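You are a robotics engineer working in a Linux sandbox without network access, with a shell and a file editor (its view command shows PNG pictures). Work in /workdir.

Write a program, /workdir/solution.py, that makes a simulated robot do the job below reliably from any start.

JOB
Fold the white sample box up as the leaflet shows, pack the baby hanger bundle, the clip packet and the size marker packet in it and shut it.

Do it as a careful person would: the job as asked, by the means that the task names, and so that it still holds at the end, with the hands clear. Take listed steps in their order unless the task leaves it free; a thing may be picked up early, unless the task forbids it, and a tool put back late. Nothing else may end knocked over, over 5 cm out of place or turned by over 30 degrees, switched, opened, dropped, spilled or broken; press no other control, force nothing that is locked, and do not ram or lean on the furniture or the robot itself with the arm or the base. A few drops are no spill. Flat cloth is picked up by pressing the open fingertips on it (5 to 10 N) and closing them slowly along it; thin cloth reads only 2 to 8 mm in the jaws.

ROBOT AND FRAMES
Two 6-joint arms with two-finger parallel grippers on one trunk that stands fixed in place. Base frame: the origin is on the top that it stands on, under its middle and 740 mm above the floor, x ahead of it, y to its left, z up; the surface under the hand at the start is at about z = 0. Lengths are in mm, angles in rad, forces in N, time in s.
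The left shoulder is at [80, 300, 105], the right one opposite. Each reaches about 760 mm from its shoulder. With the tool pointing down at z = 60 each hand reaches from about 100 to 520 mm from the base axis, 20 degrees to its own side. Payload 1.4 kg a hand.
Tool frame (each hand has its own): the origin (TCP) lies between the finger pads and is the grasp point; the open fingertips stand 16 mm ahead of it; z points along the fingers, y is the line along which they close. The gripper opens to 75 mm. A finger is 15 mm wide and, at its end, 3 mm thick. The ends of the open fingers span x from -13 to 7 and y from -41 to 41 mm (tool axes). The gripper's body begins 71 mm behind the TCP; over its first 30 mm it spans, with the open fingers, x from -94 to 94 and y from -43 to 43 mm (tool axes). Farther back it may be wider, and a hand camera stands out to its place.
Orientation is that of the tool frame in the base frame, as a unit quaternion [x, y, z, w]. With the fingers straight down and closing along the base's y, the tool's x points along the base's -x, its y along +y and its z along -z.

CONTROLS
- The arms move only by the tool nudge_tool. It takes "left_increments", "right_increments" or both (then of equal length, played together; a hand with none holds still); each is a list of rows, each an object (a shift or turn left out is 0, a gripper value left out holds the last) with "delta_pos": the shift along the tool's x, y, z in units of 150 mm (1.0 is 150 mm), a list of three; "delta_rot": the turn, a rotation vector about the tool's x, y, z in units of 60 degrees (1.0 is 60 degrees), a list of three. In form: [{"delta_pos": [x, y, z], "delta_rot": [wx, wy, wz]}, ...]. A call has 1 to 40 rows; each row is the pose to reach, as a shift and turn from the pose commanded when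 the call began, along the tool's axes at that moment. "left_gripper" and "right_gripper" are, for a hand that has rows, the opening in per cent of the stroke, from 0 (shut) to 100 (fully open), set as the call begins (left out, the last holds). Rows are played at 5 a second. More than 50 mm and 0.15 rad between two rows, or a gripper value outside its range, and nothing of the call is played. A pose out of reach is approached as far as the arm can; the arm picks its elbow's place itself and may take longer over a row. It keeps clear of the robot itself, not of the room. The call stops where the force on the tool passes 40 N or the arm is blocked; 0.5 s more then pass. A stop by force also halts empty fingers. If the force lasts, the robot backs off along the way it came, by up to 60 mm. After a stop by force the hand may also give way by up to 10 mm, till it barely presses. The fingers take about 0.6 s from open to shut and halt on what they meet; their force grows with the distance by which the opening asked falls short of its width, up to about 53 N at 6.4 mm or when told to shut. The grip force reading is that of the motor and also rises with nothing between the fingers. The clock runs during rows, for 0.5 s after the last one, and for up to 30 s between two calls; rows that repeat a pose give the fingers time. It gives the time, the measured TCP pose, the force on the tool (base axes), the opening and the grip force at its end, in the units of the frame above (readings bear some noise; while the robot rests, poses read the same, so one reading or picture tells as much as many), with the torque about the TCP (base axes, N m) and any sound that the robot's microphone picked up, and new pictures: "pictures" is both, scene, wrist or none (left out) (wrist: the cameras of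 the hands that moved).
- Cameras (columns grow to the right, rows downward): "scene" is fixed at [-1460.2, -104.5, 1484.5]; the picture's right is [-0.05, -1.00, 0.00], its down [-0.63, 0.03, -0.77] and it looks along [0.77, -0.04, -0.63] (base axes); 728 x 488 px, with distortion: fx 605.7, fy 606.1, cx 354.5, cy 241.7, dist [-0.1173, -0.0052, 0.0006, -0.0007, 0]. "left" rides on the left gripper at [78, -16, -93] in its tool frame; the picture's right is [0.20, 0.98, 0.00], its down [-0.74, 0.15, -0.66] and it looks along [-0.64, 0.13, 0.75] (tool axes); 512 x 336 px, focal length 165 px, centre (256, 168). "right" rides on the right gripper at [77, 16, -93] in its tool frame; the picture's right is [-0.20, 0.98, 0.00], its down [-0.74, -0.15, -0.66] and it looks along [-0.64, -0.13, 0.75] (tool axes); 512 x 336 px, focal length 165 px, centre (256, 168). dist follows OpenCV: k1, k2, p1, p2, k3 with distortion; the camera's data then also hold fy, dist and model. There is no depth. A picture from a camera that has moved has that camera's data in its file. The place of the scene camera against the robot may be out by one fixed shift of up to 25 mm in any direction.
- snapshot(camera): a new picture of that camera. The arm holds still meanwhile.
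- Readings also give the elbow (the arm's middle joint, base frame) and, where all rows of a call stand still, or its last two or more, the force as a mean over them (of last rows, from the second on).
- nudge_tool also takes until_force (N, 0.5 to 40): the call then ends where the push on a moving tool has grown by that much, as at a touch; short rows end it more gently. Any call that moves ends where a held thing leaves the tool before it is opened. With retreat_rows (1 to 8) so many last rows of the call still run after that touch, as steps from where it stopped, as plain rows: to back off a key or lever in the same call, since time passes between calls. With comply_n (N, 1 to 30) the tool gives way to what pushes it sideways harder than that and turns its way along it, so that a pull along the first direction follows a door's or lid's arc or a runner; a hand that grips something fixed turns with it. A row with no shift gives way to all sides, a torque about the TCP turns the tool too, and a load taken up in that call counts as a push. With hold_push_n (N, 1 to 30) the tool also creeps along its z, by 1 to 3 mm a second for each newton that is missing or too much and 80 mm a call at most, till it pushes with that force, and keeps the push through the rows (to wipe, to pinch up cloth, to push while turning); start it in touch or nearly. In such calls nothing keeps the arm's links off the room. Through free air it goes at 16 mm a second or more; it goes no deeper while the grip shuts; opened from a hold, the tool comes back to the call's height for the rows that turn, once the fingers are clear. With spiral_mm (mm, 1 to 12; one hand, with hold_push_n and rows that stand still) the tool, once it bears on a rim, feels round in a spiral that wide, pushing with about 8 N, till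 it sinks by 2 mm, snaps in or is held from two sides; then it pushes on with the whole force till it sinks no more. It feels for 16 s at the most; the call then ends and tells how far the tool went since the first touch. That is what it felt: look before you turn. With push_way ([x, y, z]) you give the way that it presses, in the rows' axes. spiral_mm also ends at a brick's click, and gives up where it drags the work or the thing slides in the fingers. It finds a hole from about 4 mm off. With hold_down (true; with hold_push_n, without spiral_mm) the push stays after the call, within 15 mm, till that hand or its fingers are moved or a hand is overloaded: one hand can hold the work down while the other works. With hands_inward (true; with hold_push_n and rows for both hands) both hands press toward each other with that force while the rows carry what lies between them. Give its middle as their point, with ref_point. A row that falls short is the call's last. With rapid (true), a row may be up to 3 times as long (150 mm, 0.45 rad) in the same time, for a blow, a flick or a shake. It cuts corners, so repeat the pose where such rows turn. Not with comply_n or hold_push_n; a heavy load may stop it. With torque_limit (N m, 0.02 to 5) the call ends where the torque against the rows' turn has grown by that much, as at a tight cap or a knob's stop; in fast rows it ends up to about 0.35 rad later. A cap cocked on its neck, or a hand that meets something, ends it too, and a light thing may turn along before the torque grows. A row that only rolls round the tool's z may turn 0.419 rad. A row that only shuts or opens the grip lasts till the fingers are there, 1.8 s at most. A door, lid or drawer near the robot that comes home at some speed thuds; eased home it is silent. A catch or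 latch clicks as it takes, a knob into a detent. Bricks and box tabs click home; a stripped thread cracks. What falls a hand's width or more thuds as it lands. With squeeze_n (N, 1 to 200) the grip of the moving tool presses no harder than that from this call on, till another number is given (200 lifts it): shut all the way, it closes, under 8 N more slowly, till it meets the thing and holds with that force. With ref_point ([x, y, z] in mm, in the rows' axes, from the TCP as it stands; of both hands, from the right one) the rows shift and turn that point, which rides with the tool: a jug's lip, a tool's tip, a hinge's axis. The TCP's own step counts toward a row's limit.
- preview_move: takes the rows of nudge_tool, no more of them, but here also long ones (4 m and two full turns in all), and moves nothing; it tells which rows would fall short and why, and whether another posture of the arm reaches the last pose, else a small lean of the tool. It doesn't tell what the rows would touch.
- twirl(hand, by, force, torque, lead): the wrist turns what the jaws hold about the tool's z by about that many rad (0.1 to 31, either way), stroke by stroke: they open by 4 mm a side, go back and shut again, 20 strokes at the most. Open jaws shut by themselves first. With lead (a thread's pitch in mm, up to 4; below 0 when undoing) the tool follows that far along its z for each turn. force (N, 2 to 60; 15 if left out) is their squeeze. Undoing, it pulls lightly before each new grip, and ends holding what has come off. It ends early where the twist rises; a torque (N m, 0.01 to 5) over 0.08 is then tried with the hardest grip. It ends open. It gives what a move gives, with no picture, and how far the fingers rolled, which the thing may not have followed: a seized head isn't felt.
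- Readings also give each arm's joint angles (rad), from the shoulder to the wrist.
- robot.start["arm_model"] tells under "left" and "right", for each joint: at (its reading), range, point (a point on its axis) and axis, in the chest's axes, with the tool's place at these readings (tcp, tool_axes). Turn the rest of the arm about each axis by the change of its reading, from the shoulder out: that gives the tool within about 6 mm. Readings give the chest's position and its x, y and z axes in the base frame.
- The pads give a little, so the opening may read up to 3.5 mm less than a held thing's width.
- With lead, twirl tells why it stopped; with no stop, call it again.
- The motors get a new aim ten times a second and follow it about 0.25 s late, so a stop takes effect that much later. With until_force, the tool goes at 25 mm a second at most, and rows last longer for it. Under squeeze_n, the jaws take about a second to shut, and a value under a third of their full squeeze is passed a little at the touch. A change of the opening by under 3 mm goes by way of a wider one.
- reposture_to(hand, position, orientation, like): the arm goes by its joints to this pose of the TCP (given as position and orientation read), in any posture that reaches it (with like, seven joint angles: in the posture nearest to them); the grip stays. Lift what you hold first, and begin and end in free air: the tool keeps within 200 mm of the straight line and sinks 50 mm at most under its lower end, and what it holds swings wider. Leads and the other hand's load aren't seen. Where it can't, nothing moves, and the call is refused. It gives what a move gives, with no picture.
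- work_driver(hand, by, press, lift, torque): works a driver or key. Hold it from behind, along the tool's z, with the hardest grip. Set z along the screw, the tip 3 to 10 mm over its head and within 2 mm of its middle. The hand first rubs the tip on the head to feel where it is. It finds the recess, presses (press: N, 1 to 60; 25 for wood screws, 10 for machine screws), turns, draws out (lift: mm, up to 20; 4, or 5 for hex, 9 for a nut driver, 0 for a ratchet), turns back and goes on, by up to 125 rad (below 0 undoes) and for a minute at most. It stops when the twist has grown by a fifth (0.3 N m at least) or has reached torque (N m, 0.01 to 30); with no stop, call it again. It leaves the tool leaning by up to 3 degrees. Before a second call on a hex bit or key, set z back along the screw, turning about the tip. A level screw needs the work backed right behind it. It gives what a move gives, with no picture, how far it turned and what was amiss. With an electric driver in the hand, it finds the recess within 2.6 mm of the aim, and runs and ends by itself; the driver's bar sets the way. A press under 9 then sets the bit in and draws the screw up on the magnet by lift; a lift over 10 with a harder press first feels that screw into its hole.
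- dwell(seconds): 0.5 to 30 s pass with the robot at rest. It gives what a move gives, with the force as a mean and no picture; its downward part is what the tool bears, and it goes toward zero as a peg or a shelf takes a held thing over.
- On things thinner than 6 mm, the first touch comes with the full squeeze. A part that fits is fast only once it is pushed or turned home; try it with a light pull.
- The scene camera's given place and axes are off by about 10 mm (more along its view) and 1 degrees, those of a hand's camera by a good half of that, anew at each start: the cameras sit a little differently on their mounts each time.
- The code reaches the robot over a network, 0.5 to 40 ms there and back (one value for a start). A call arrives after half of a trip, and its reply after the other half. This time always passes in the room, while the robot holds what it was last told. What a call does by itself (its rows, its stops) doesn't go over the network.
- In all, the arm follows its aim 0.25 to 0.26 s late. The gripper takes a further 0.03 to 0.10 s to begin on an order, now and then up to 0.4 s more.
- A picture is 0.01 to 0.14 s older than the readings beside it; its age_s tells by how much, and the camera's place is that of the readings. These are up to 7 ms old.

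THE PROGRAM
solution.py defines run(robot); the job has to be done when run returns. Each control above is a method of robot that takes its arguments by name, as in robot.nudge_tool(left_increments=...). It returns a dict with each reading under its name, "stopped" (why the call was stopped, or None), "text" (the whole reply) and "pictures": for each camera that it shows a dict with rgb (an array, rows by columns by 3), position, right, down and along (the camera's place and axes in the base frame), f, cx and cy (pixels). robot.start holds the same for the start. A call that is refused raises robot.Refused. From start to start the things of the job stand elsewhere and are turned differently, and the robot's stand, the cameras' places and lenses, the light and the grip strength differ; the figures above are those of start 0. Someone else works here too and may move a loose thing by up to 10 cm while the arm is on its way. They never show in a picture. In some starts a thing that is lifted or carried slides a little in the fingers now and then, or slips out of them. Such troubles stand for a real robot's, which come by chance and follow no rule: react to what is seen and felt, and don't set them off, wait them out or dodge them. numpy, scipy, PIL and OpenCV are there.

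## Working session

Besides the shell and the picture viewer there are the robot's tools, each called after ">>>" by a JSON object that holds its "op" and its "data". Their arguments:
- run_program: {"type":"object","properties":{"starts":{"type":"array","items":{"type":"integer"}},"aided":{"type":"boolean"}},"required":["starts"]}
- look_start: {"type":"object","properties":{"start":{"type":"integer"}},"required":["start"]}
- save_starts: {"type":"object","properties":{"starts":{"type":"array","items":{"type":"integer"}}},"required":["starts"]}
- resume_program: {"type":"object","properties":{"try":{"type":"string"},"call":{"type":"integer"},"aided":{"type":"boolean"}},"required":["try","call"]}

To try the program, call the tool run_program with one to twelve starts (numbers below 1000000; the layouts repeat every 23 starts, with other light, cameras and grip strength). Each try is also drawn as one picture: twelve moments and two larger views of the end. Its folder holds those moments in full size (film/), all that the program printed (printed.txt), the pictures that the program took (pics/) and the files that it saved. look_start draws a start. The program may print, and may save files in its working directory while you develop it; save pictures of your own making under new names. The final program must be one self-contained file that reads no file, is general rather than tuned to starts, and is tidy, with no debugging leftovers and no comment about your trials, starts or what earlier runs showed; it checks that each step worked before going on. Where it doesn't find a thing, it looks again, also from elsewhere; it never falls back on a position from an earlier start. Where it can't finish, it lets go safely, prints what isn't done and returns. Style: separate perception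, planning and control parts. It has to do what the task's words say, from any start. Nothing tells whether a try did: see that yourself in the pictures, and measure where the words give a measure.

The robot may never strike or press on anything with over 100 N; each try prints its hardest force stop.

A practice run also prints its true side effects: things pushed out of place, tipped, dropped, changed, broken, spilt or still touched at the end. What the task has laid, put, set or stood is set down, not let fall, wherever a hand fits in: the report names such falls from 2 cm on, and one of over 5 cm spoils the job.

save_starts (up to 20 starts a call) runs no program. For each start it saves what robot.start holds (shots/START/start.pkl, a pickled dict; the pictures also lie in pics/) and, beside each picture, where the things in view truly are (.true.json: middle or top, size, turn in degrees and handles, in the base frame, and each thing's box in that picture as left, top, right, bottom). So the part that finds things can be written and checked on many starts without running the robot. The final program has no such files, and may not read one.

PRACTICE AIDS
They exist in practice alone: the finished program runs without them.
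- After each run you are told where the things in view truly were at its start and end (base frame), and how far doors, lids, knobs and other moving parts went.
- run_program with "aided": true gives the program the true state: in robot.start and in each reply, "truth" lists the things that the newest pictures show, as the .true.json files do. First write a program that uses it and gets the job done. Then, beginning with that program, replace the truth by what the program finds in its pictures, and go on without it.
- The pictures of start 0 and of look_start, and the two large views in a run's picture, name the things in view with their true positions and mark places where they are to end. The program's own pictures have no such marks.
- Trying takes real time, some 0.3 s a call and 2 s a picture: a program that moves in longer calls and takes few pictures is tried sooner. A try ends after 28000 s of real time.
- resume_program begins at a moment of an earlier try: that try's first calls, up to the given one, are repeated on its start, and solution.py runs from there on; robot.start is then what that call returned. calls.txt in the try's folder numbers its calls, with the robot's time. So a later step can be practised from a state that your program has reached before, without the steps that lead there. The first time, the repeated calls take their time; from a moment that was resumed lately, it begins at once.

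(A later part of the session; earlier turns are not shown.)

>>> {"op": "run_program", "data": {"starts": [145,135,137,138,140,144,124,125,127,128,130,132], "aided": false}}

```text
start 145: the program ran to its end; ended at 1782 s after 1008 calls; force stops 0; side effects: none; picture: runs/075_start145/film.png
truly, at the start (base frame, mm): white sample box middle [316.0, -428.0, 2.0], turned 57.0 degrees; baby hanger bundle middle [148.0, 103.0, 8.0], turned -14.0 degrees; clip packet middle [451.0, 177.0, 9.0], turned -97.0 degrees; size marker packet middle [534.0, -635.0, 9.0], turned 42.0 degrees; white sample box left back ear middle [141.0, -481.0, 2.0], turned to 0.0 degrees (shut 90.0, open 0.0); white sample box left side middle [239.0, -546.0, 2.0], turned to 0.0 degrees (shut 90.0, open 0.0); white sample box back wall middle [215.0, -362.0, 2.0], turned to -0.0 degrees (shut 90.0, open 0.0); white sample box left lid wing middle [44.0, -406.0, 2.0], turned to 0.0 degrees (shut 90.0, open 0.0); white sample box left front ear middle [338.0, -610.0, 2.0], turned to -0.0 degrees (shut 90.0, open 0.0); white sample box lid middle [118.0, -299.0, 2.0], turned to 0.0 degrees (shut 90.0, open 0.0); white sample box front wall middle [417.0, -494.0, 2.0], turned to -0.0 degrees (shut 90.0, open 0.0); white sample box wall top middle [444.0, -512.0, 2.0], turned to -0.0 degrees (shut 90.0, open 0.0); white sample box right back ear middle [294.0, -246.0, 2.0], turned to 0.0 degrees (shut 90.0, open 0.0); white sample box inner wall middle [471.0, -529.0, 2.0], turned to -0.0 degrees (shut 90.0, open 0.0); white sample box right side middle [393.0, -310.0, 2.0], turned to 0.0 degrees (shut 90.0, open 0.0); white sample box lid flap middle [25.0,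 -238.0, 2.0], turned to 0.0 degrees (shut 90.0, open 0.0)
truly, at the end (base frame, mm): clip packet middle [364.0, -282.0, 12.0], turned -56.0 degrees; white sample box left side middle [215.0, -361.0, 31.0], turned to 89.6 degrees (shut 90.0, open 0.0); white sample box wall top middle [357.0, -374.0, 60.0], turned to 81.4 degrees (shut 90.0, open 0.0); white sample box front wall middle [359.0, -377.0, 31.0], turned to 89.6 degrees (shut 90.0, open 0.0); white sample box inner wall middle [355.0, -371.0, 32.0], turned to 97.8 degrees (shut 90.0, open 0.0); white sample box lid middle [305.0, -294.0, 60.0], turned to 91.6 degrees (shut 90.0, open 0.0); white sample box back wall middle [258.0, -223.0, 31.0], turned to 87.8 degrees (shut 90.0, open 0.0); white sample box right side middle [402.0, -239.0, 31.0], turned to 89.6 degrees (shut 90.0, open 0.0)
truly, parts that move: white sample box left back ear turns from 90 (shut) to 0 (open) degrees: 0 at the start, -27.1 to 151.2 on the way, 89.5 at the end; white sample box left side turns from 90 (shut) to 0 (open) degrees: 0 at the start, 0 to 147.2 on the way, 89.6 at the end; white sample box back wall turns from 90 (shut) to 0 (open) degrees: -0 at the start, -3.8 to 90.5 on the way, 87.8 at the end; white sample box left lid wing turns from 90 (shut) to 0 (open) degrees: 0 at the start, 0 to 152.5 on the way, 88.3 at the end; white sample box left front ear turns from 90 (shut) to 0 (open) degrees: -0 at the start, -26.8 to 148.7 on the way, 89.6 at the end; white sample box lid turns from 90 (shut) to 0 (open) degrees: 0 at the start, -1 to 92.4 on the way, 91.6 at the end; white sample box front wall turns from 90 (shut) to 0 (open) degrees: -0 at the start, -0.1 to 90.6 on the way, 89.6 at the end; white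 sample box wall top turns from 90 (shut) to 0 (open) degrees: -0 at the start, -0.7 to 83 on the way, 81.4 at the end
trying again, as the right hand does not get to where it is sent
trying again, as the right hand does not get to where it is sent
trying again, as the right hand does not get to where it is sent
trying again, as the box is not where it was
trying again, as a move was stopped in row 8 (left hand): the held thing left the tool; the commanded pose is now the measured one

start 135: the program ran to its end; ended at 1702 s after 971 calls; force stops 0; side effects: none; picture: runs/075_start135/film.png
truly, at the start (base frame, mm): white sample box middle [286.0, -379.0, 2.0], turned 41.0 degrees; baby hanger bundle middle [139.0, 132.0, 8.0], turned -159.0 degrees; white sample box inside top [285.0, -378.0, 3.0], turned 41.0 degrees; clip packet middle [374.0, 86.0, 9.0], turned -149.0 degrees; size marker packet middle [676.0, -612.0, 9.0], turned -82.0 degrees; white sample box right side middle [392.0, -287.0, 2.0], turned to 0.0 degrees (shut 90.0, open 0.0); white sample box right front ear middle [469.0, -376.0, 2.0], turned to -0.0 degrees (shut 90.0, open 0.0); white sample box right back ear middle [315.0, -198.0, 2.0], turned to 0.0 degrees (shut 90.0, open 0.0); white sample box front wall middle [365.0, -470.0, 2.0], turned to -0.0 degrees (shut 90.0, open 0.0); white sample box back wall middle [207.0, -288.0, 2.0], turned to -0.0 degrees (shut 90.0, open 0.0); white sample box wall top middle [386.0, -495.0, 2.0], turned to -0.0 degrees (shut 90.0, open 0.0); leaflet middle [603.0, -158.0, 133.0], turned -29.0 degrees; white sample box inner wall middle [407.0, -519.0, 2.0], turned to -0.0 degrees (shut 90.0, open 0.0); white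 sample box right lid wing middle [227.0, -112.0, 2.0], turned to 0.0 degrees (shut 90.0, open 0.0); white sample box left side middle [179.0, -471.0, 2.0], turned to 0.0 degrees (shut 90.0, open 0.0); white sample box lid middle [131.0, -200.0, 2.0], turned to 0.0 degrees (shut 90.0, open 0.0)
truly, at the end (base frame, mm): baby hanger bundle middle [295.0, -283.0, 11.0], turned 13.0 degrees; clip packet middle [362.0, -323.0, 12.0], turned 101.0 degrees; size marker packet middle [254.0, -339.0, 12.0], turned -77.0 degrees; white sample box left side middle [191.0, -335.0, 31.0], turned to 89.6 degrees (shut 90.0, open 0.0); white sample box left lid wing middle [196.0, -330.0, 36.0], turned to 91.3 degrees (shut 90.0, open 0.0); white sample box wall top middle [320.0, -395.0, 60.0], turned to 85.1 degrees (shut 90.0, open 0.0); white sample box front wall middle [321.0, -398.0, 31.0], turned to 89.5 degrees (shut 90.0, open 0.0); white sample box lid flap middle [318.0, -387.0, 33.0], turned to 87.1 degrees (shut 90.0, open 0.0); white sample box lid middle [298.0, -302.0, 59.0], turned to 92.8 degrees (shut 90.0, open 0.0); white sample box back wall middle [279.0, -219.0, 31.0], turned to 87.8 degrees (shut 90.0, open 0.0); white sample box right lid wing middle [403.0, -281.0, 36.0], turned to 90.3 degrees (shut 90.0, open 0.0); white sample box right side middle [408.0, -283.0, 31.0], turned to 90.3 degrees (shut 90.0, open 0.0)
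truly, parts that move: white sample box right side turns from 90 (shut) to 0 (open) degrees: 0 at the start, 0 to 148.8 on the way, 90.3 at the end; white sample box right front ear turns from 90 (shut) to 0 (open) degrees: -0 at the start, -30.6 to 151.2 on the way, 89.6 at the end; white sample box right back ear turns from 90 (shut) to 0 (open) degrees: 0 at the start, -31 to 150.3 on the way, 89.5 at the end; white sample box front wall turns from 90 (shut) to 0 (open) degrees: -0 at the start, -0.2 to 90.5 on the way, 89.5 at the end; white sample box back wall turns from 90 (shut) to 0 (open) degrees: -0 at the start, -9.3 to 90.5 on the way, 87.8 at the end; white sample box wall top turns from 90 (shut) to 0 (open) degrees: -0 at the start, -1.2 to 88.8 on the way, 85.1 at the end; white sample box inner wall turns from 90 (shut) to 0 (open) degrees: -0 at the start, -0 to 126.7 on the way, 94.2 at the end; white sample box right lid wing turns from 90 (shut) to 0 (open) degrees: 0 at the start, 0 to 157.9 on the way, 90.3 at the end

start 137: the program ran to its end; ended at 1736 s after 986 calls; force stops 0; side effects: none; picture: runs/075_start137/film.png
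truly, at the start (base frame, mm): white sample box middle [319.0, -384.0, 2.0], turned 65.0 degrees; baby hanger bundle middle [278.0, 171.0, 8.0], turned 139.0 degrees; white sample box inside top [318.0, -383.0, 3.0], turned 65.0 degrees; clip packet middle [197.0, 347.0, 9.0], turned -28.0 degrees; size marker packet middle [450.0, -638.0, 9.0], turned 173.0 degrees; white sample box right side middle [378.0, -256.0, 2.0], turned to 0.0 degrees (shut 90.0, open 0.0); white sample box right front ear middle [485.0, -305.0, 2.0], turned to -0.0 degrees (shut 90.0, open 0.0); leaflet middle [513.0, -141.0, 133.0], turned -42.0 degrees; white sample box front wall middle [429.0, -434.0, 2.0], turned to -0.0 degrees (shut 90.0, open 0.0); white sample box right back ear middle [271.0, -207.0, 2.0], turned to 0.0 degrees (shut 90.0, open 0.0); white sample box wall top middle [458.0, -448.0, 2.0], turned to -0.0 degrees (shut 90.0, open 0.0); white sample box inner wall middle [487.0, -461.0, 2.0], turned to -0.0 degrees (shut 90.0, open 0.0); white sample box back wall middle [209.0, -333.0, 2.0], turned to -0.0 degrees (shut 90.0, open 0.0); white sample box left side middle [260.0, -512.0, 2.0], turned to 0.0 degrees (shut 90.0, open 0.0); white sample box left front ear middle [367.0, -561.0, 2.0], turned to -0.0 degrees (shut 90.0, open 0.0); white sample box right lid wing middle [155.0, -166.0, 2.0], turned to 0.0 degrees (shut 90.0, open 0.0)
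truly, at the end (base frame, mm): white sample box middle [301.0, -330.0, 2.0], turned 20.0 degrees; clip packet middle [361.0, -329.0, 12.0], turned -71.0 degrees; size marker packet middle [258.0, -366.0, 12.0], turned 110.0 degrees; white sample box left side middle [196.0, -368.0, 31.0], turned to 89.6 degrees (shut 90.0, open 0.0); white sample box left lid wing middle [200.0, -363.0, 37.0], turned to 91.1 degrees (shut 90.0, open 0.0); white sample box wall top middle [331.0, -413.0, 60.0], turned to 81.6 degrees (shut 90.0, open 0.0); white sample box front wall middle [332.0, -416.0, 31.0], turned to 89.6 degrees (shut 90.0, open 0.0); white sample box lid flap middle [328.0, -405.0, 35.0], turned to 87.7 degrees (shut 90.0, open 0.0); white sample box inner wall middle [330.0, -409.0, 32.0], turned to 97.7 degrees (shut 90.0, open 0.0); white sample box lid middle [299.0, -323.0, 60.0], turned to 92.1 degrees (shut 90.0, open 0.0); white sample box right side middle [406.0, -292.0, 31.0], turned to 89.6 degrees (shut 90.0, open 0.0)
truly, parts that move: white sample box right side turns from 90 (shut) to 0 (open) degrees: 0 at the start, 0 to 148.2 on the way, 89.6 at the end; white sample box right front ear turns from 90 (shut) to 0 (open) degrees: -0 at the start, -28.1 to 147.4 on the way, 89.6 at the end; white sample box front wall turns from 90 (shut) to 0 (open) degrees: -0 at the start, -0.2 to 90.5 on the way, 89.6 at the end; white sample box right back ear turns from 90 (shut) to 0 (open) degrees: 0 at the start, -28.5 to 151.5 on the way, 89.5 at the end; white sample box wall top turns from 90 (shut) to 0 (open) degrees: -0 at the start, -1.3 to 88.6 on the way, 81.6 at the end; white sample box inner wall turns from 90 (shut) to 0 (open) degrees: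 -0 at the start, -0 to 128 on the way, 97.7 at the end; white sample box back wall turns from 90 (shut) to 0 (open) degrees: -0 at the start, -3.6 to 90.4 on the way, 87.8 at the end; white sample box left side turns from 90 (shut) to 0 (open) degrees: 0 at the start, 0 to 147 on the way, 89.6 at the end
trying again, as the box is not where it was

start 138: the program ran to its end; ended at 1672 s after 943 calls; force stops 0; side effects: none; picture: runs/075_start138/film.png
truly, at the start (base frame, mm): white sample box middle [243.0, -441.0, 2.0], turned 54.0 degrees; baby hanger bundle middle [149.0, 102.0, 8.0], turned 105.0 degrees; white sample box inside top [242.0, -440.0, 3.0], turned 54.0 degrees; clip packet middle [509.0, 78.0, 9.0], turned -92.0 degrees; size marker packet middle [502.0, -578.0, 9.0], turned -163.0 degrees; white sample box left front ear middle [257.0, -624.0, 2.0], turned to -0.0 degrees (shut 90.0, open 0.0); white sample box left side middle [161.0, -556.0, 2.0], turned to 0.0 degrees (shut 90.0, open 0.0); white sample box left back ear middle [66.0, -487.0, 2.0], turned to 0.0 degrees (shut 90.0, open 0.0); white sample box front wall middle [341.0, -512.0, 2.0], turned to -0.0 degrees (shut 90.0, open 0.0); white sample box wall top middle [368.0, -531.0, 2.0], turned to -0.0 degrees (shut 90.0, open 0.0); white sample box inner wall middle [394.0, -549.0, 2.0], turned to -0.0 degrees (shut 90.0, open 0.0); white sample box back wall middle [145.0, -371.0, 2.0], turned to -0.0 degrees (shut 90.0, open 0.0); white sample box left lid wing middle [-27.0, -407.0, 2.0], turned to 0.0 degrees (shut 90.0, open 0.0); white sample box right front ear middle [421.0, -396.0, 2.0], turned to -0.0 degrees (shut 90.0, open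 0.0); white sample box right side middle [325.0, -327.0, 2.0], turned to 0.0 degrees (shut 90.0, open 0.0); white sample box lid middle [51.0, -304.0, 2.0], turned to 0.0 degrees (shut 90.0, open 0.0)
truly, at the end (base frame, mm): white sample box inside top [285.0, -323.0, 3.0], turned 13.0 degrees; clip packet middle [342.0, -328.0, 12.0], turned 102.0 degrees; size marker packet middle [234.0, -349.0, 12.0], turned 103.0 degrees; white sample box left side middle [176.0, -351.0, 31.0], turned to 89.5 degrees (shut 90.0, open 0.0); white sample box wall top middle [306.0, -411.0, 60.0], turned to 78.4 degrees (shut 90.0, open 0.0); white sample box front wall middle [306.0, -414.0, 31.0], turned to 89.6 degrees (shut 90.0, open 0.0); white sample box inner wall middle [305.0, -407.0, 32.0], turned to 100.8 degrees (shut 90.0, open 0.0); white sample box lid flap middle [304.0, -403.0, 35.0], turned to 87.7 degrees (shut 90.0, open 0.0); white sample box lid middle [283.0, -318.0, 60.0], turned to 92.2 degrees (shut 90.0, open 0.0); white sample box back wall middle [263.0, -235.0, 31.0], turned to 87.8 degrees (shut 90.0, open 0.0); white sample box right side middle [394.0, -299.0, 31.0], turned to 89.6 degrees (shut 90.0, open 0.0)
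truly, parts that move: white sample box left front ear turns from 90 (shut) to 0 (open) degrees: -0 at the start, -27.8 to 151.8 on the way, 89.6 at the end; white sample box left side turns from 90 (shut) to 0 (open) degrees: 0 at the start, 0 to 148 on the way, 89.5 at the end; white sample box left back ear turns from 90 (shut) to 0 (open) degrees: 0 at the start, -27.8 to 150.8 on the way, 89.5 at the end; white sample box front wall turns from 90 (shut) to 0 (open) degrees: -0 at the start, -0.2 to 90.5 on the way, 89.6 at the end; white sample box wall top turns from 90 (shut) to 0 (open) degrees: -0 at the start, -0.2 to 80.7 on the way, 78.4 at the end; white sample box inner wall turns from 90 (shut) to 0 (open) degrees: -0 at the start, -0 to 130.1 on the way, 100.8 at the end; white sample box back wall turns from 90 (shut) to 0 (open) degrees: -0 at the start, -10.6 to 90.5 on the way, 87.8 at the end; white sample box left lid wing turns from 90 (shut) to 0 (open) degrees: 0 at the start, 0 to 159.6 on the way, 89.7 at the end
trying again, as the box is not where it was

start 140: the program ran to its end; ended at 1765 s after 970 calls; force stops 0; side effects: none; picture: runs/075_start140/film.png
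truly, at the start (base frame, mm): white sample box middle [309.0, -381.0, 2.0], turned 74.0 degrees; baby hanger bundle middle [231.0, 64.0, 8.0], turned 11.0 degrees; white sample box inside top [308.0, -381.0, 3.0], turned 74.0 degrees; clip packet middle [361.0, 214.0, 9.0], turned -122.0 degrees; size marker packet middle [611.0, -510.0, 9.0], turned -92.0 degrees; white sample box right front ear middle [460.0, -277.0, 2.0], turned to -0.0 degrees (shut 90.0, open 0.0); white sample box right side middle [347.0, -245.0, 2.0], turned to 0.0 degrees (shut 90.0, open 0.0); white sample box front wall middle [426.0, -413.0, 2.0], turned to -0.0 degrees (shut 90.0, open 0.0); white sample box wall top middle [457.0, -422.0, 2.0], turned to -0.0 degrees (shut 90.0, open 0.0); white sample box inner wall middle [487.0, -431.0, 2.0], turned to -0.0 degrees (shut 90.0, open 0.0); leaflet middle [586.0, -162.0, 133.0], turned -52.0 degrees; white sample box back wall middle [193.0, -349.0, 2.0], turned to -0.0 degrees (shut 90.0, open 0.0); white sample box left front ear middle [385.0, -548.0, 2.0], turned to -0.0 degrees (shut 90.0, open 0.0); white sample box left side middle [271.0, -516.0, 2.0], turned to 0.0 degrees (shut 90.0, open 0.0); white sample box right lid wing middle [113.0, -192.0, 2.0], turned to 0.0 degrees (shut 90.0, open 0.0); white sample box left back ear middle [158.0, -485.0, 2.0], turned to 0.0 degrees (shut 90.0, open 0.0)
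truly, at the end (base frame, mm): clip packet middle [372.0, -319.0, 12.0], turned -73.0 degrees; size marker packet middle [267.0, -353.0, 12.0], turned 109.0 degrees; white sample box left side middle [207.0, -357.0, 31.0], turned to 89.6 degrees (shut 90.0, open 0.0); white sample box left lid wing middle [209.0, -352.0, 36.0], turned to 88.3 degrees (shut 90.0, open 0.0); white sample box wall top middle [341.0, -405.0, 60.0], turned to 83.9 degrees (shut 90.0, open 0.0); white sample box front wall middle [342.0, -409.0, 31.0], turned to 89.5 degrees (shut 90.0, open 0.0); white sample box inner wall middle [339.0, -402.0, 32.0], turned to 95.3 degrees (shut 90.0, open 0.0); white sample box lid flap middle [338.0, -398.0, 33.0], turned to 87.2 degrees (shut 90.0, open 0.0); white sample box lid middle [310.0, -315.0, 59.0], turned to 92.6 degrees (shut 90.0, open 0.0); white sample box back wall middle [283.0, -234.0, 31.0], turned to 87.8 degrees (shut 90.0, open 0.0); white sample box right side middle [419.0, -286.0, 31.0], turned to 89.6 degrees (shut 90.0, open 0.0)
truly, parts that move: white sample box right front ear turns from 90 (shut) to 0 (open) degrees: -0 at the start, -34.3 to 143.7 on the way, 89.6 at the end; white sample box right side turns from 90 (shut) to 0 (open) degrees: 0 at the start, 0 to 149.6 on the way, 89.6 at the end; white sample box front wall turns from 90 (shut) to 0 (open) degrees: -0 at the start, -0.2 to 90.6 on the way, 89.5 at the end; white sample box wall top turns from 90 (shut) to 0 (open) degrees: -0 at the start, -0.7 to 89.3 on the way, 83.9 at the end; white sample box inner wall turns from 90 (shut) to 0 (open) degrees: -0 at the start, -0 to 128.5 on the way, 95.3 at the end; white sample box back wall turns from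 90 (shut) to 0 (open) degrees: -0 at the start, -5.4 to 90.4 on the way, 87.8 at the end; white sample box left front ear turns from 90 (shut) to 0 (open) degrees: -0 at the start, -27.8 to 151.2 on the way, 89.6 at the end; white sample box left side turns from 90 (shut) to 0 (open) degrees: 0 at the start, 0 to 147.9 on the way, 89.6 at the end
trying again, as a move was stopped in row 5 (right hand): the held thing left the tool; the commanded pose is now the measured one

start 144: the program ran to its end; ended at 1738 s after 979 calls; force stops 0; side effects: none; picture: runs/075_start144/film.png
truly, at the start (base frame, mm): white sample box middle [251.0, -350.0, 2.0], turned -144.0 degrees; baby hanger bundle middle [182.0, 35.0, 8.0], turned 66.0 degrees; clip packet middle [315.0, 169.0, 9.0], turned -73.0 degrees; size marker packet middle [654.0, -411.0, 9.0], turned 5.0 degrees; white sample box left side middle [364.0, -266.0, 2.0], turned to 0.0 degrees (shut 90.0, open 0.0); white sample box left back ear middle [434.0, -361.0, 2.0], turned to 0.0 degrees (shut 90.0, open 0.0); white sample box left front ear middle [295.0, -172.0, 2.0], turned to -0.0 degrees (shut 90.0, open 0.0); leaflet middle [481.0, -101.0, 133.0], turned -44.0 degrees; white sample box back wall middle [323.0, -447.0, 2.0], turned to -0.0 degrees (shut 90.0, open 0.0); white sample box left lid wing middle [498.0, -466.0, 2.0], turned to 0.0 degrees (shut 90.0, open 0.0); white sample box front wall middle [180.0, -252.0, 2.0], turned to -0.0 degrees (shut 90.0, open 0.0); white sample box lid middle [391.0, -540.0, 2.0], turned to 0.0 degrees (shut 90.0, open 0.0); white sample box wall top middle [160.0, -226.0, 2.0], turned to -0.0 degrees (shut 90.0, open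 0.0); white sample box inner wall middle [141.0, -201.0, 2.0], turned to -0.0 degrees (shut 90.0, open 0.0); white sample box right side middle [138.0, -433.0, 2.0], turned to 0.0 degrees (shut 90.0, open 0.0); white sample box right back ear middle [208.0, -528.0, 2.0], turned to 0.0 degrees (shut 90.0, open 0.0)
truly, at the end (base frame, mm): white sample box inside top [314.0, -325.0, 3.0], turned 21.0 degrees; clip packet middle [371.0, -322.0, 12.0], turned 110.0 degrees; white sample box left side middle [211.0, -366.0, 31.0], turned to 89.6 degrees (shut 90.0, open 0.0); white sample box wall top middle [347.0, -409.0, 60.0], turned to 83.1 degrees (shut 90.0, open 0.0); white sample box front wall middle [348.0, -412.0, 31.0], turned to 89.6 degrees (shut 90.0, open 0.0); white sample box inner wall middle [345.0, -405.0, 32.0], turned to 96.2 degrees (shut 90.0, open 0.0); white sample box lid flap middle [344.0, -401.0, 32.0], turned to 86.8 degrees (shut 90.0, open 0.0); white sample box lid middle [313.0, -320.0, 58.0], turned to 93.0 degrees (shut 90.0, open 0.0); white sample box back wall middle [282.0, -240.0, 31.0], turned to 87.9 degrees (shut 90.0, open 0.0); white sample box right side middle [419.0, -287.0, 31.0], turned to 89.6 degrees (shut 90.0, open 0.0)
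truly, parts that move: white sample box left side turns from 90 (shut) to 0 (open) degrees: 0 at the start, 0 to 147.9 on the way, 89.6 at the end; white sample box left back ear turns from 90 (shut) to 0 (open) degrees: 0 at the start, -27.8 to 150.8 on the way, 89.5 at the end; white sample box left front ear turns from 90 (shut) to 0 (open) degrees: -0 at the start, -27.8 to 151.5 on the way, 89.6 at the end; white sample box back wall turns from 90 (shut) to 0 (open) degrees: -0 at the start, -4.8 to 90.4 on the way, 87.9 at the end; white sample box left lid wing turns from 90 (shut) to 0 (open) degrees: 0 at the start, 0 to 152.1 on the way, 88.3 at the end; white sample box front wall turns from 90 (shut) to 0 (open) degrees: -0 at the start, -0.2 to 90.6 on the way, 89.6 at the end; white sample box lid turns from 90 (shut) to 0 (open) degrees: 0 at the start, -1 to 93 on the way, 93 at the end; white sample box wall top turns from 90 (shut) to 0 (open) degrees: -0 at the start, -0.2 to 86.5 on the way, 83.1 at the end

start 124: the program ran to its end; ended at 1668 s after 962 calls; force stops 0; side effects: none; picture: runs/075_start124/film.png
truly, at the start (base frame, mm): white sample box middle [299.0, -267.0, 2.0], turned 37.0 degrees; baby hanger bundle middle [115.0, 161.0, 8.0], turned -147.0 degrees; white sample box inside top [298.0, -265.0, 3.0], turned 37.0 degrees; clip packet middle [369.0, 235.0, 9.0], turned -100.0 degrees; size marker packet middle [620.0, -313.0, 9.0], turned -112.0 degrees; white sample box front wall middle [371.0, -364.0, 2.0], turned to -0.0 degrees (shut 90.0, open 0.0); white sample box right front ear middle [482.0, -277.0, 2.0], turned to -0.0 degrees (shut 90.0, open 0.0); white sample box wall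 top middle [390.0, -390.0, 2.0], turned to -0.0 degrees (shut 90.0, open 0.0); white sample box right side middle [412.0, -183.0, 2.0], turned to 0.0 degrees (shut 90.0, open 0.0); white sample box inner wall middle [409.0, -415.0, 2.0], turned to -0.0 degrees (shut 90.0, open 0.0); white sample box left front ear middle [256.0, -445.0, 2.0], turned to -0.0 degrees (shut 90.0, open 0.0); white sample box back wall middle [227.0, -170.0, 2.0], turned to -0.0 degrees (shut 90.0, open 0.0); white sample box right back ear middle [342.0, -88.0, 2.0], turned to 0.0 degrees (shut 90.0, open 0.0); white sample box left side middle [186.0, -350.0, 2.0], turned to 0.0 degrees (shut 90.0, open 0.0); leaflet middle [510.0, -26.0, 133.0], turned -45.0 degrees; white sample box left back ear middle [116.0, -256.0, 2.0], turned to 0.0 degrees (shut 90.0, open 0.0)
truly, at the end (base frame, mm): white sample box inside top [289.0, -307.0, 3.0], turned 21.0 degrees; clip packet middle [330.0, -307.0, 12.0], turned 109.0 degrees; size marker packet middle [242.0, -339.0, 12.0], turned 109.0 degrees; white sample box left side middle [185.0, -348.0, 31.0], turned to 89.5 degrees (shut 90.0, open 0.0); white sample box left lid wing middle [188.0, -344.0, 34.0], turned to 88.2 degrees (shut 90.0, open 0.0); white sample box wall top middle [321.0, -392.0, 60.0], turned to 82.1 degrees (shut 90.0, open 0.0); white sample box front wall middle [322.0, -395.0, 31.0], turned to 89.6 degrees (shut 90.0, open 0.0); white sample box inner wall middle [319.0, -388.0, 32.0], turned to 97.1 degrees (shut 90.0, open 0.0); white sample box lid flap middle [318.0, -385.0, 29.0], turned to 87.6 degrees (shut 90.0, open 0.0); white sample box lid middle [288.0, -304.0, 57.0], turned to 92.5 degrees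 (shut 90.0, open 0.0); white sample box back wall middle [257.0, -223.0, 31.0], turned to 89.5 degrees (shut 90.0, open 0.0); white sample box right side middle [394.0, -270.0, 31.0], turned to 90.5 degrees (shut 90.0, open 0.0); leaflet middle [510.0, -26.0, 133.0], turned -45.0 degrees
truly, parts that move: white sample box front wall turns from 90 (shut) to 0 (open) degrees: -0 at the start, -0.1 to 90.6 on the way, 89.6 at the end; white sample box right front ear turns from 90 (shut) to 0 (open) degrees: -0 at the start, -29.4 to 144.4 on the way, 89.6 at the end; white sample box wall top turns from 90 (shut) to 0 (open) degrees: -0 at the start, -0.5 to 84 on the way, 82.1 at the end; white sample box right side turns from 90 (shut) to 0 (open) degrees: 0 at the start, 0 to 148.5 on the way, 90.5 at the end; white sample box inner wall turns from 90 (shut) to 0 (open) degrees: -0 at the start, -0 to 125.2 on the way, 97.1 at the end; white sample box left front ear turns from 90 (shut) to 0 (open) degrees: -0 at the start, -26.5 to 151.4 on the way, 89.6 at the end; white sample box back wall turns from 90 (shut) to 0 (open) degrees: -0 at the start, -3.1 to 90.5 on the way, 89.5 at the end; white sample box right back ear turns from 90 (shut) to 0 (open) degrees: 0 at the start, -29.8 to 149.6 on the way, 89.6 at the end
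trying again, as a move was stopped in row 10 (right hand): the held thing left the tool; the commanded pose is now the measured one

start 125: the program ran to its end; ended at 1930 s after 1088 calls; force stops 0; side effects: none; picture: runs/075_start125/film.png
truly, at the start (base frame, mm): white sample box middle [252.0, -427.0, 2.0], turned 31.0 degrees; baby hanger bundle middle [244.0, 160.0, 8.0], turned 177.0 degrees; white sample box inside top [251.0, -426.0, 3.0], turned 31.0 degrees; clip packet middle [584.0, 19.0, 9.0], turned -81.0 degrees; size marker packet middle [509.0, -701.0, 9.0], turned 96.0 degrees; white sample box left front ear middle [193.0, -601.0, 2.0], turned to -0.0 degrees (shut 90.0, open 0.0); white sample box left side middle [132.0, -500.0, 2.0], turned to 0.0 degrees (shut 90.0, open 0.0); white sample box front wall middle [315.0, -531.0, 2.0], turned to -0.0 degrees (shut 90.0, open 0.0); white sample box wall top middle [331.0, -558.0, 2.0], turned to -0.0 degrees (shut 90.0, open 0.0); white sample box inner wall middle [348.0, -586.0, 2.0], turned to -0.0 degrees (shut 90.0, open 0.0); white sample box left back ear middle [71.0, -399.0, 2.0], turned to 0.0 degrees (shut 90.0, open 0.0); white sample box right front ear middle [433.0, -455.0, 2.0], turned to -0.0 degrees (shut 90.0, open 0.0); white sample box back wall middle [190.0, -324.0, 2.0], turned to -0.0 degrees (shut 90.0, open 0.0); white sample box right side middle [373.0, -355.0, 2.0], turned to 0.0 degrees (shut 90.0, open 0.0); white sample box left lid wing middle [17.0, -289.0, 2.0], turned to 0.0 degrees (shut 90.0, open 0.0); white sample box right back ear middle [312.0, -254.0, 2.0], turned to 0.0 degrees (shut 90.0, open 0.0)
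truly, at the end (base frame, mm): white sample box inside top [306.0, -323.0, 3.0], turned 25.0 degrees; clip packet middle [366.0, -320.0, 12.0], turned 115.0 degrees; size marker packet middle [263.0, -363.0, 12.0], turned 115.0 degrees; white sample box left side middle [205.0, -372.0, 31.0], turned to 89.5 degrees (shut 90.0, open 0.0); white sample box left lid wing middle [208.0, -366.0, 36.0], turned to 91.6 degrees (shut 90.0, open 0.0); white sample box wall top middle [344.0, -405.0, 60.0], turned to 80.2 degrees (shut 90.0, open 0.0); white sample box front wall middle [345.0, -408.0, 31.0], turned to 89.6 degrees (shut 90.0, open 0.0); white sample box inner wall middle [342.0, -402.0, 32.0], turned to 99.0 degrees (shut 90.0, open 0.0); white sample box lid flap middle [340.0, -398.0, 33.0], turned to 87.1 degrees (shut 90.0, open 0.0); white sample box lid middle [303.0, -318.0, 59.0], turned to 92.7 degrees (shut 90.0, open 0.0); white sample box back wall middle [267.0, -241.0, 31.0], turned to 87.8 degrees (shut 90.0, open 0.0); white sample box right lid wing middle [403.0, -276.0, 36.0], turned to 88.2 degrees (shut 90.0, open 0.0); white sample box right side middle [408.0, -278.0, 31.0], turned to 89.5 degrees (shut 90.0, open 0.0)
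truly, parts that move: white sample box left front ear turns from 90 (shut) to 0 (open) degrees: -0 at the start, -27.8 to 151.3 on the way, 89.6 at the end; white sample box left side turns from 90 (shut) to 0 (open) degrees: 0 at the start, 0 to 147.7 on the way, 89.5 at the end; white sample box front wall turns from 90 (shut) to 0 (open) degrees: -0 at the start, -0.2 to 90.5 on the way, 89.6 at the end; white sample box wall top turns from 90 (shut) to 0 (open) degrees: -0 at the start, -1 to 82.6 on the way, 80.2 at the end; white sample box inner wall turns from 90 (shut) to 0 (open) degrees: -0 at the start, -0 to 128 on the way, 99 at the end; white sample box left back ear turns from 90 (shut) to 0 (open) degrees: 0 at the start, -27.8 to 151.1 on the way, 89.5 at the end; white sample box right front ear turns from 90 (shut) to 0 (open) degrees: -0 at the start, -33.3 to 151.9 on the way, 89.6 at the end; white sample box back wall turns from 90 (shut) to 0 (open) degrees: -0 at the start, -2.4 to 90.4 on the way, 87.8 at the end

start 127: the program ran to its end; ended at 1655 s after 965 calls; force stops 1, the hardest at 40 N; side effects: none; picture: runs/075_start127/film.png
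truly, at the start (base frame, mm): white sample box middle [320.0, -315.0, 2.0], turned 53.0 degrees; baby hanger bundle middle [210.0, 102.0, 8.0], turned 49.0 degrees; white sample box inside top [319.0, -314.0, 3.0], turned 53.0 degrees; clip packet middle [310.0, 314.0, 9.0], turned -21.0 degrees; size marker packet middle [537.0, -549.0, 9.0], turned -139.0 degrees; white sample box right side middle [405.0, -203.0, 2.0], turned to 0.0 degrees (shut 90.0, open 0.0); white sample box front wall middle [417.0, -388.0, 2.0], turned to -0.0 degrees (shut 90.0, open 0.0); white sample box right front ear middle [499.0, -274.0, 2.0], turned to -0.0 degrees (shut 90.0, open 0.0); white sample box wall top middle [443.0, -408.0, 2.0], turned to -0.0 degrees (shut 90.0, open 0.0); white sample box inner wall middle [468.0, -427.0, 2.0], turned to -0.0 degrees (shut 90.0, open 0.0); white sample box back wall middle [224.0, -242.0, 2.0], turned to -0.0 degrees (shut 90.0, open 0.0); white sample box right back ear middle [311.0, -132.0, 2.0], turned to 0.0 degrees (shut 90.0, open 0.0); leaflet middle [572.0, -137.0, 133.0], turned -34.0 degrees; white sample box left side middle [236.0, -427.0, 2.0], turned to 0.0 degrees (shut 90.0, open 0.0); white sample box left front ear middle [330.0, -498.0, 2.0], turned to -0.0 degrees (shut 90.0, open 0.0); white sample box left back ear middle [142.0, -356.0, 2.0], turned to 0.0 degrees (shut 90.0, open 0.0)
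truly, at the end (base frame, mm): clip packet middle [344.0, -305.0, 12.0], turned -71.0 degrees; size marker packet middle [234.0, -342.0, 12.0], turned 109.0 degrees; white sample box left side middle [180.0, -344.0, 31.0], turned to 89.6 degrees (shut 90.0, open 0.0); white sample box wall top middle [315.0, -390.0, 60.0], turned to 82.0 degrees (shut 90.0, open 0.0); white sample box front wall middle [316.0, -393.0, 31.0], turned to 89.6 degrees (shut 90.0, open 0.0); white sample box lid flap middle [312.0, -382.0, 35.0], turned to 87.7 degrees (shut 90.0, open 0.0); white sample box lid middle [283.0, -300.0, 60.0], turned to 92.1 degrees (shut 90.0, open 0.0); white sample box back wall middle [255.0, -219.0, 31.0], turned to 87.8 degrees (shut 90.0, open 0.0); white sample box right lid wing middle [385.0, -268.0, 37.0], turned to 91.4 degrees (shut 90.0, open 0.0); white sample box right side middle [391.0, -270.0, 31.0], turned to 89.6 degrees (shut 90.0, open 0.0)
truly, parts that move: white sample box right side turns from 90 (shut) to 0 (open) degrees: 0 at the start, 0 to 148.5 on the way, 89.6 at the end; white sample box front wall turns from 90 (shut) to 0 (open) degrees: -0 at the start, -0.2 to 90.5 on the way, 89.6 at the end; white sample box right front ear turns from 90 (shut) to 0 (open) degrees: -0 at the start, -29.5 to 149.4 on the way, 89.6 at the end; white sample box wall top turns from 90 (shut) to 0 (open) degrees: -0 at the start, -0.7 to 84.5 on the way, 82 at the end; white sample box inner wall turns from 90 (shut) to 0 (open) degrees: -0 at the start, -0 to 125.4 on the way, 97.2 at the end; white sample box back wall turns from 90 (shut) to 0 (open) degrees: -0 at the start, -6.6 to 90.5 on the way, 87.8 at the end; white sample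 box right back ear turns from 90 (shut) to 0 (open) degrees: 0 at the start, -29.9 to 148.1 on the way, 89.5 at the end; white sample box left side turns from 90 (shut) to 0 (open) degrees: 0 at the start, 0 to 147.9 on the way, 89.6 at the end
trying again, as a move was stopped in row 2 (left hand): the force on the tool passed its limit at 40 N (the readings are from after the stop); the commanded pose is now the measured one

start 128: the program ran to its end; ended at 1763 s after 985 calls; force stops 0; side effects: none; picture: runs/075_start128/film.png
truly, at the start (base frame, mm): white sample box middle [295.0, -389.0, 2.0], turned 64.0 degrees; baby hanger bundle middle [161.0, 82.0, 8.0], turned 67.0 degrees; white sample box inside top [294.0, -388.0, 3.0], turned 64.0 degrees; clip packet middle [262.0, 243.0, 9.0], turned -54.0 degrees; size marker packet middle [612.0, -472.0, 9.0], turned 32.0 degrees; white sample box right side middle [356.0, -262.0, 2.0], turned to 0.0 degrees (shut 90.0, open 0.0); white sample box right front ear middle [462.0, -313.0, 2.0], turned to -0.0 degrees (shut 90.0, open 0.0); white sample box front wall middle [404.0, -441.0, 2.0], turned to -0.0 degrees (shut 90.0, open 0.0); white sample box wall top middle [434.0, -455.0, 2.0], turned to -0.0 degrees (shut 90.0, open 0.0); leaflet middle [517.0, -117.0, 133.0], turned -30.0 degrees; white sample box right back ear middle [250.0, -211.0, 2.0], turned to 0.0 degrees (shut 90.0, open 0.0); white sample box inner wall middle [462.0, -469.0, 2.0], turned to -0.0 degrees (shut 90.0, open 0.0); white sample box back wall middle [186.0, -336.0, 2.0], turned to -0.0 degrees (shut 90.0, open 0.0); white sample box left side middle [235.0, -516.0, 2.0], turned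 to 0.0 degrees (shut 90.0, open 0.0); white sample box left front ear middle [341.0, -566.0, 2.0], turned to -0.0 degrees (shut 90.0, open 0.0); white sample box right lid wing middle [135.0, -168.0, 2.0], turned to 0.0 degrees (shut 90.0, open 0.0)
truly, at the end (base frame, mm): white sample box inside top [244.0, -301.0, 3.0], turned 18.0 degrees; clip packet middle [304.0, -302.0, 12.0], turned -75.0 degrees; size marker packet middle [195.0, -332.0, 12.0], turned -73.0 degrees; white sample box wall top middle [272.0, -387.0, 60.0], turned to 75.8 degrees (shut 90.0, open 0.0); white sample box left side middle [138.0, -337.0, 31.0], turned to 89.6 degrees (shut 90.0, open 0.0); white sample box front wall middle [273.0, -390.0, 31.0], turned to 89.7 degrees (shut 90.0, open 0.0); white sample box inner wall middle [271.0, -383.0, 33.0], turned to 103.3 degrees (shut 90.0, open 0.0); white sample box lid flap middle [269.0, -379.0, 33.0], turned to 87.0 degrees (shut 90.0, open 0.0); white sample box lid middle [243.0, -296.0, 58.0], turned to 92.8 degrees (shut 90.0, open 0.0); white sample box back wall middle [217.0, -214.0, 31.0], turned to 87.9 degrees (shut 90.0, open 0.0); white sample box right side middle [351.0, -269.0, 31.0], turned to 89.6 degrees (shut 90.0, open 0.0)
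truly, parts that move: white sample box right side turns from 90 (shut) to 0 (open) degrees: 0 at the start, 0 to 149.3 on the way, 89.6 at the end; white sample box right front ear turns from 90 (shut) to 0 (open) degrees: -0 at the start, -32.8 to 151.4 on the way, 89.6 at the end; white sample box front wall turns from 90 (shut) to 0 (open) degrees: -0 at the start, -0.4 to 90.6 on the way, 89.7 at the end; white sample box wall top turns from 90 (shut) to 0 (open) degrees: -0 at the start, -1.1 to 80.7 on the way, 75.8 at the end; white sample box right back ear turns from 90 (shut) to 0 (open) degrees: 0 at the start, -33.2 to 151.5 on the way, 89.5 at the end; white sample box inner wall turns from 90 (shut) to 0 (open) degrees: -0 at the start, -0.1 to 146.2 on the way, 103.3 at the end; white sample box back wall turns from 90 (shut) to 0 (open) degrees: -0 at the start, -5.8 to 90.4 on the way, 87.9 at the end; white sample box left side turns from 90 (shut) to 0 (open) degrees: 0 at the start, 0 to 148.4 on the way, 89.6 at the end

start 130: the program ran to its end; ended at 1699 s after 981 calls; force stops 0; side effects: none; picture: runs/075_start130/film.png
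truly, at the start (base frame, mm): white sample box middle [250.0, -364.0, 2.0], turned 30.0 degrees; baby hanger bundle middle [192.0, 119.0, 8.0], turned -97.0 degrees; clip packet middle [436.0, 196.0, 9.0], turned -116.0 degrees; size marker packet middle [452.0, -606.0, 9.0], turned 115.0 degrees; white sample box right side middle [371.0, -293.0, 2.0], turned to 0.0 degrees (shut 90.0, open 0.0); white sample box right front ear middle [430.0, -395.0, 2.0], turned to -0.0 degrees (shut 90.0, open 0.0); white sample box right back ear middle [311.0, -192.0, 2.0], turned to 0.0 degrees (shut 90.0, open 0.0); white sample box front wall middle [311.0, -469.0, 2.0], turned to -0.0 degrees (shut 90.0, open 0.0); white sample box back wall middle [188.0, -260.0, 2.0], turned to -0.0 degrees (shut 90.0, open 0.0); white sample box wall top middle [327.0, -496.0, 2.0], turned to -0.0 degrees (shut 90.0, open 0.0); leaflet middle [592.0, -124.0, 133.0], turned -46.0 degrees; white sample box inner wall middle [343.0, -524.0, 2.0], turned to -0.0 degrees (shut 90.0, open 0.0); white sample box right lid wing middle [240.0, -92.0, 2.0], turned to 0.0 degrees (shut 90.0, open 0.0); white sample box lid middle [130.0, -161.0, 2.0], turned to 0.0 degrees (shut 90.0, open 0.0); white sample box left side middle [128.0, -436.0, 2.0], turned to 0.0 degrees (shut 90.0, open 0.0); white sample box left front ear middle [188.0, -537.0, 2.0], turned to -0.0 degrees (shut 90.0, open 0.0)
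truly, at the end (base frame, mm): white sample box inside top [308.0, -295.0, 3.0], turned 19.0 degrees; clip packet middle [369.0, -295.0, 12.0], turned 110.0 degrees; size marker packet middle [259.0, -326.0, 12.0], turned 110.0 degrees; white sample box left side middle [203.0, -333.0, 31.0], turned to 89.6 degrees (shut 90.0, open 0.0); white sample box lid flap middle [335.0, -372.0, 37.0], turned to 88.1 degrees (shut 90.0, open 0.0); white sample box lid middle [306.0, -289.0, 60.0], turned to 91.6 degrees (shut 90.0, open 0.0); white sample box back wall middle [278.0, -209.0, 31.0], turned to 87.8 degrees (shut 90.0, open 0.0)
truly, parts that move: white sample box right side turns from 90 (shut) to 0 (open) degrees: 0 at the start, 0 to 149.4 on the way, 89.6 at the end; white sample box right front ear turns from 90 (shut) to 0 (open) degrees: -0 at the start, -33.5 to 147.6 on the way, 89.6 at the end; white sample box right back ear turns from 90 (shut) to 0 (open) degrees: 0 at the start, -33.9 to 152 on the way, 89.5 at the end; white sample box front wall turns from 90 (shut) to 0 (open) degrees: -0 at the start, -0.3 to 90.6 on the way, 89.5 at the end; white sample box back wall turns from 90 (shut) to 0 (open) degrees: -0 at the start, -5.9 to 90.5 on the way, 87.8 at the end; white sample box wall top turns from 90 (shut) to 0 (open) degrees: -0 at the start, -2.2 to 89.5 on the way, 86.2 at the end; white sample box inner wall turns from 90 (shut) to 0 (open) degrees: -0 at the start, -0 to 124.6 on the way, 93.1 at the end; white sample box right lid wing turns from 90 (shut) to 0 (open) degrees: 0 at the start, 0 to 156.9 on the way, 88.4 at the end
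trying again, as the size marker packet is not in the hand

start 132: the program ran to its end; ended at 1355 s after 766 calls; force stops 0; side effects: none; picture: runs/075_start132/film.png
truly, at the start (base frame, mm): white sample box middle [255.0, -413.0, 2.0], turned 56.0 degrees; baby hanger bundle middle [251.0, 11.0, 8.0], turned 47.0 degrees; white sample box inside top [254.0, -412.0, 3.0], turned 56.0 degrees; clip packet middle [391.0, 124.0, 9.0], turned -124.0 degrees; size marker packet middle [578.0, -511.0, 9.0], turned 41.0 degrees; white sample box left front ear middle [274.0, -596.0, 2.0], turned to -0.0 degrees (shut 90.0, open 0.0); white sample box left side middle [176.0, -530.0, 2.0], turned to 0.0 degrees (shut 90.0, open 0.0); white sample box left back ear middle [79.0, -464.0, 2.0], turned to 0.0 degrees (shut 90.0, open 0.0); white sample box front wall middle [355.0, -481.0, 2.0], turned to -0.0 degrees (shut 90.0, open 0.0); white sample box wall top middle [382.0, -499.0, 2.0], turned to -0.0 degrees (shut 90.0, open 0.0); white sample box inner wall middle [409.0, -517.0, 2.0], turned to -0.0 degrees (shut 90.0, open 0.0); white sample box back wall middle [155.0, -346.0, 2.0], turned to -0.0 degrees (shut 90.0, open 0.0); white sample box left lid wing middle [-16.0, -387.0, 2.0], turned to 0.0 degrees (shut 90.0, open 0.0); white sample box right front ear middle [431.0, -363.0, 2.0], turned to -0.0 degrees (shut 90.0, open 0.0); white sample box right side middle [334.0, -297.0, 2.0], turned to 0.0 degrees (shut 90.0, open 0.0); white sample box lid middle [59.0, -281.0, 2.0], turned to 0.0 degrees (shut 90.0, open 0.0)
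truly, at the end (base frame, mm): white sample box middle [505.0, -513.0, 2.0], turned 47.0 degrees; baby hanger bundle middle [230.0, 80.0, 8.0], turned 29.0 degrees; white sample box inside top [503.0, -512.0, 3.0], turned 47.0 degrees; size marker packet middle [174.0, -22.0, 9.0], turned -151.0 degrees; white sample box left lid wing middle [252.0, -432.0, 24.0], turned to 77.4 degrees (shut 90.0, open 0.0); white sample box left back ear middle [382.0, -512.0, 31.0], turned to 85.6 degrees (shut 90.0, open 0.0); white sample box lid middle [331.0, -353.0, 2.0], turned to 0.1 degrees (shut 90.0, open 0.0); white sample box left side middle [428.0, -595.0, 31.0], turned to 88.8 degrees (shut 90.0, open 0.0); white sample box lid flap middle [250.0, -277.0, 2.0], turned to 0.3 degrees (shut 90.0, open 0.0); white sample box back wall middle [416.0, -431.0, 2.0], turned to -0.1 degrees (shut 90.0, open 0.0); white sample box right lid wing middle [401.0, -271.0, 24.0], turned to 88.9 degrees (shut 90.0, open 0.0); white sample box right back ear middle [493.0, -391.0, 30.0], turned to 83.9 degrees (shut 90.0, open 0.0); white sample box wall top middle [570.0, -573.0, 60.0], turned to 77.6 degrees (shut 90.0, open 0.0); white sample box inner wall middle [567.0, -571.0, 32.0], turned to 101.5 degrees (shut 90.0, open 0.0)
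truly, parts that move: white sample box left front ear turns from 90 (shut) to 0 (open) degrees: -0 at the start, -27.6 to 150.8 on the way, 89.6 at the end; white sample box left side turns from 90 (shut) to 0 (open) degrees: 0 at the start, 0 to 147.5 on the way, 88.8 at the end; white sample box left back ear turns from 90 (shut) to 0 (open) degrees: 0 at the start, -27.8 to 151.2 on the way, 85.6 at the end; white sample box front wall turns from 90 (shut) to 0 (open) degrees: -0 at the start, -0.2 to 90.5 on the way, 89.7 at the end; white sample box wall top turns from 90 (shut) to 0 (open) degrees: -0 at the start, -1.1 to 80.3 on the way, 77.6 at the end; white sample box inner wall turns from 90 (shut) to 0 (open) degrees: -0 at the start, -0 to 143.6 on the way, 101.5 at the end; white sample box back wall turns from 90 (shut) to 0 (open) degrees: -0 at the start, -6.6 to 3.5 on the way, -0.1 at the end; white sample box left lid wing turns from 90 (shut) to 0 (open) degrees: 0 at the start, 0 to 135.2 on the way, 77.4 at the end
Gave up, as 2 tries did not do it. Not done: fold the wings, fold the tuck, fold the back wall up, pack the things, shut the lid.
```

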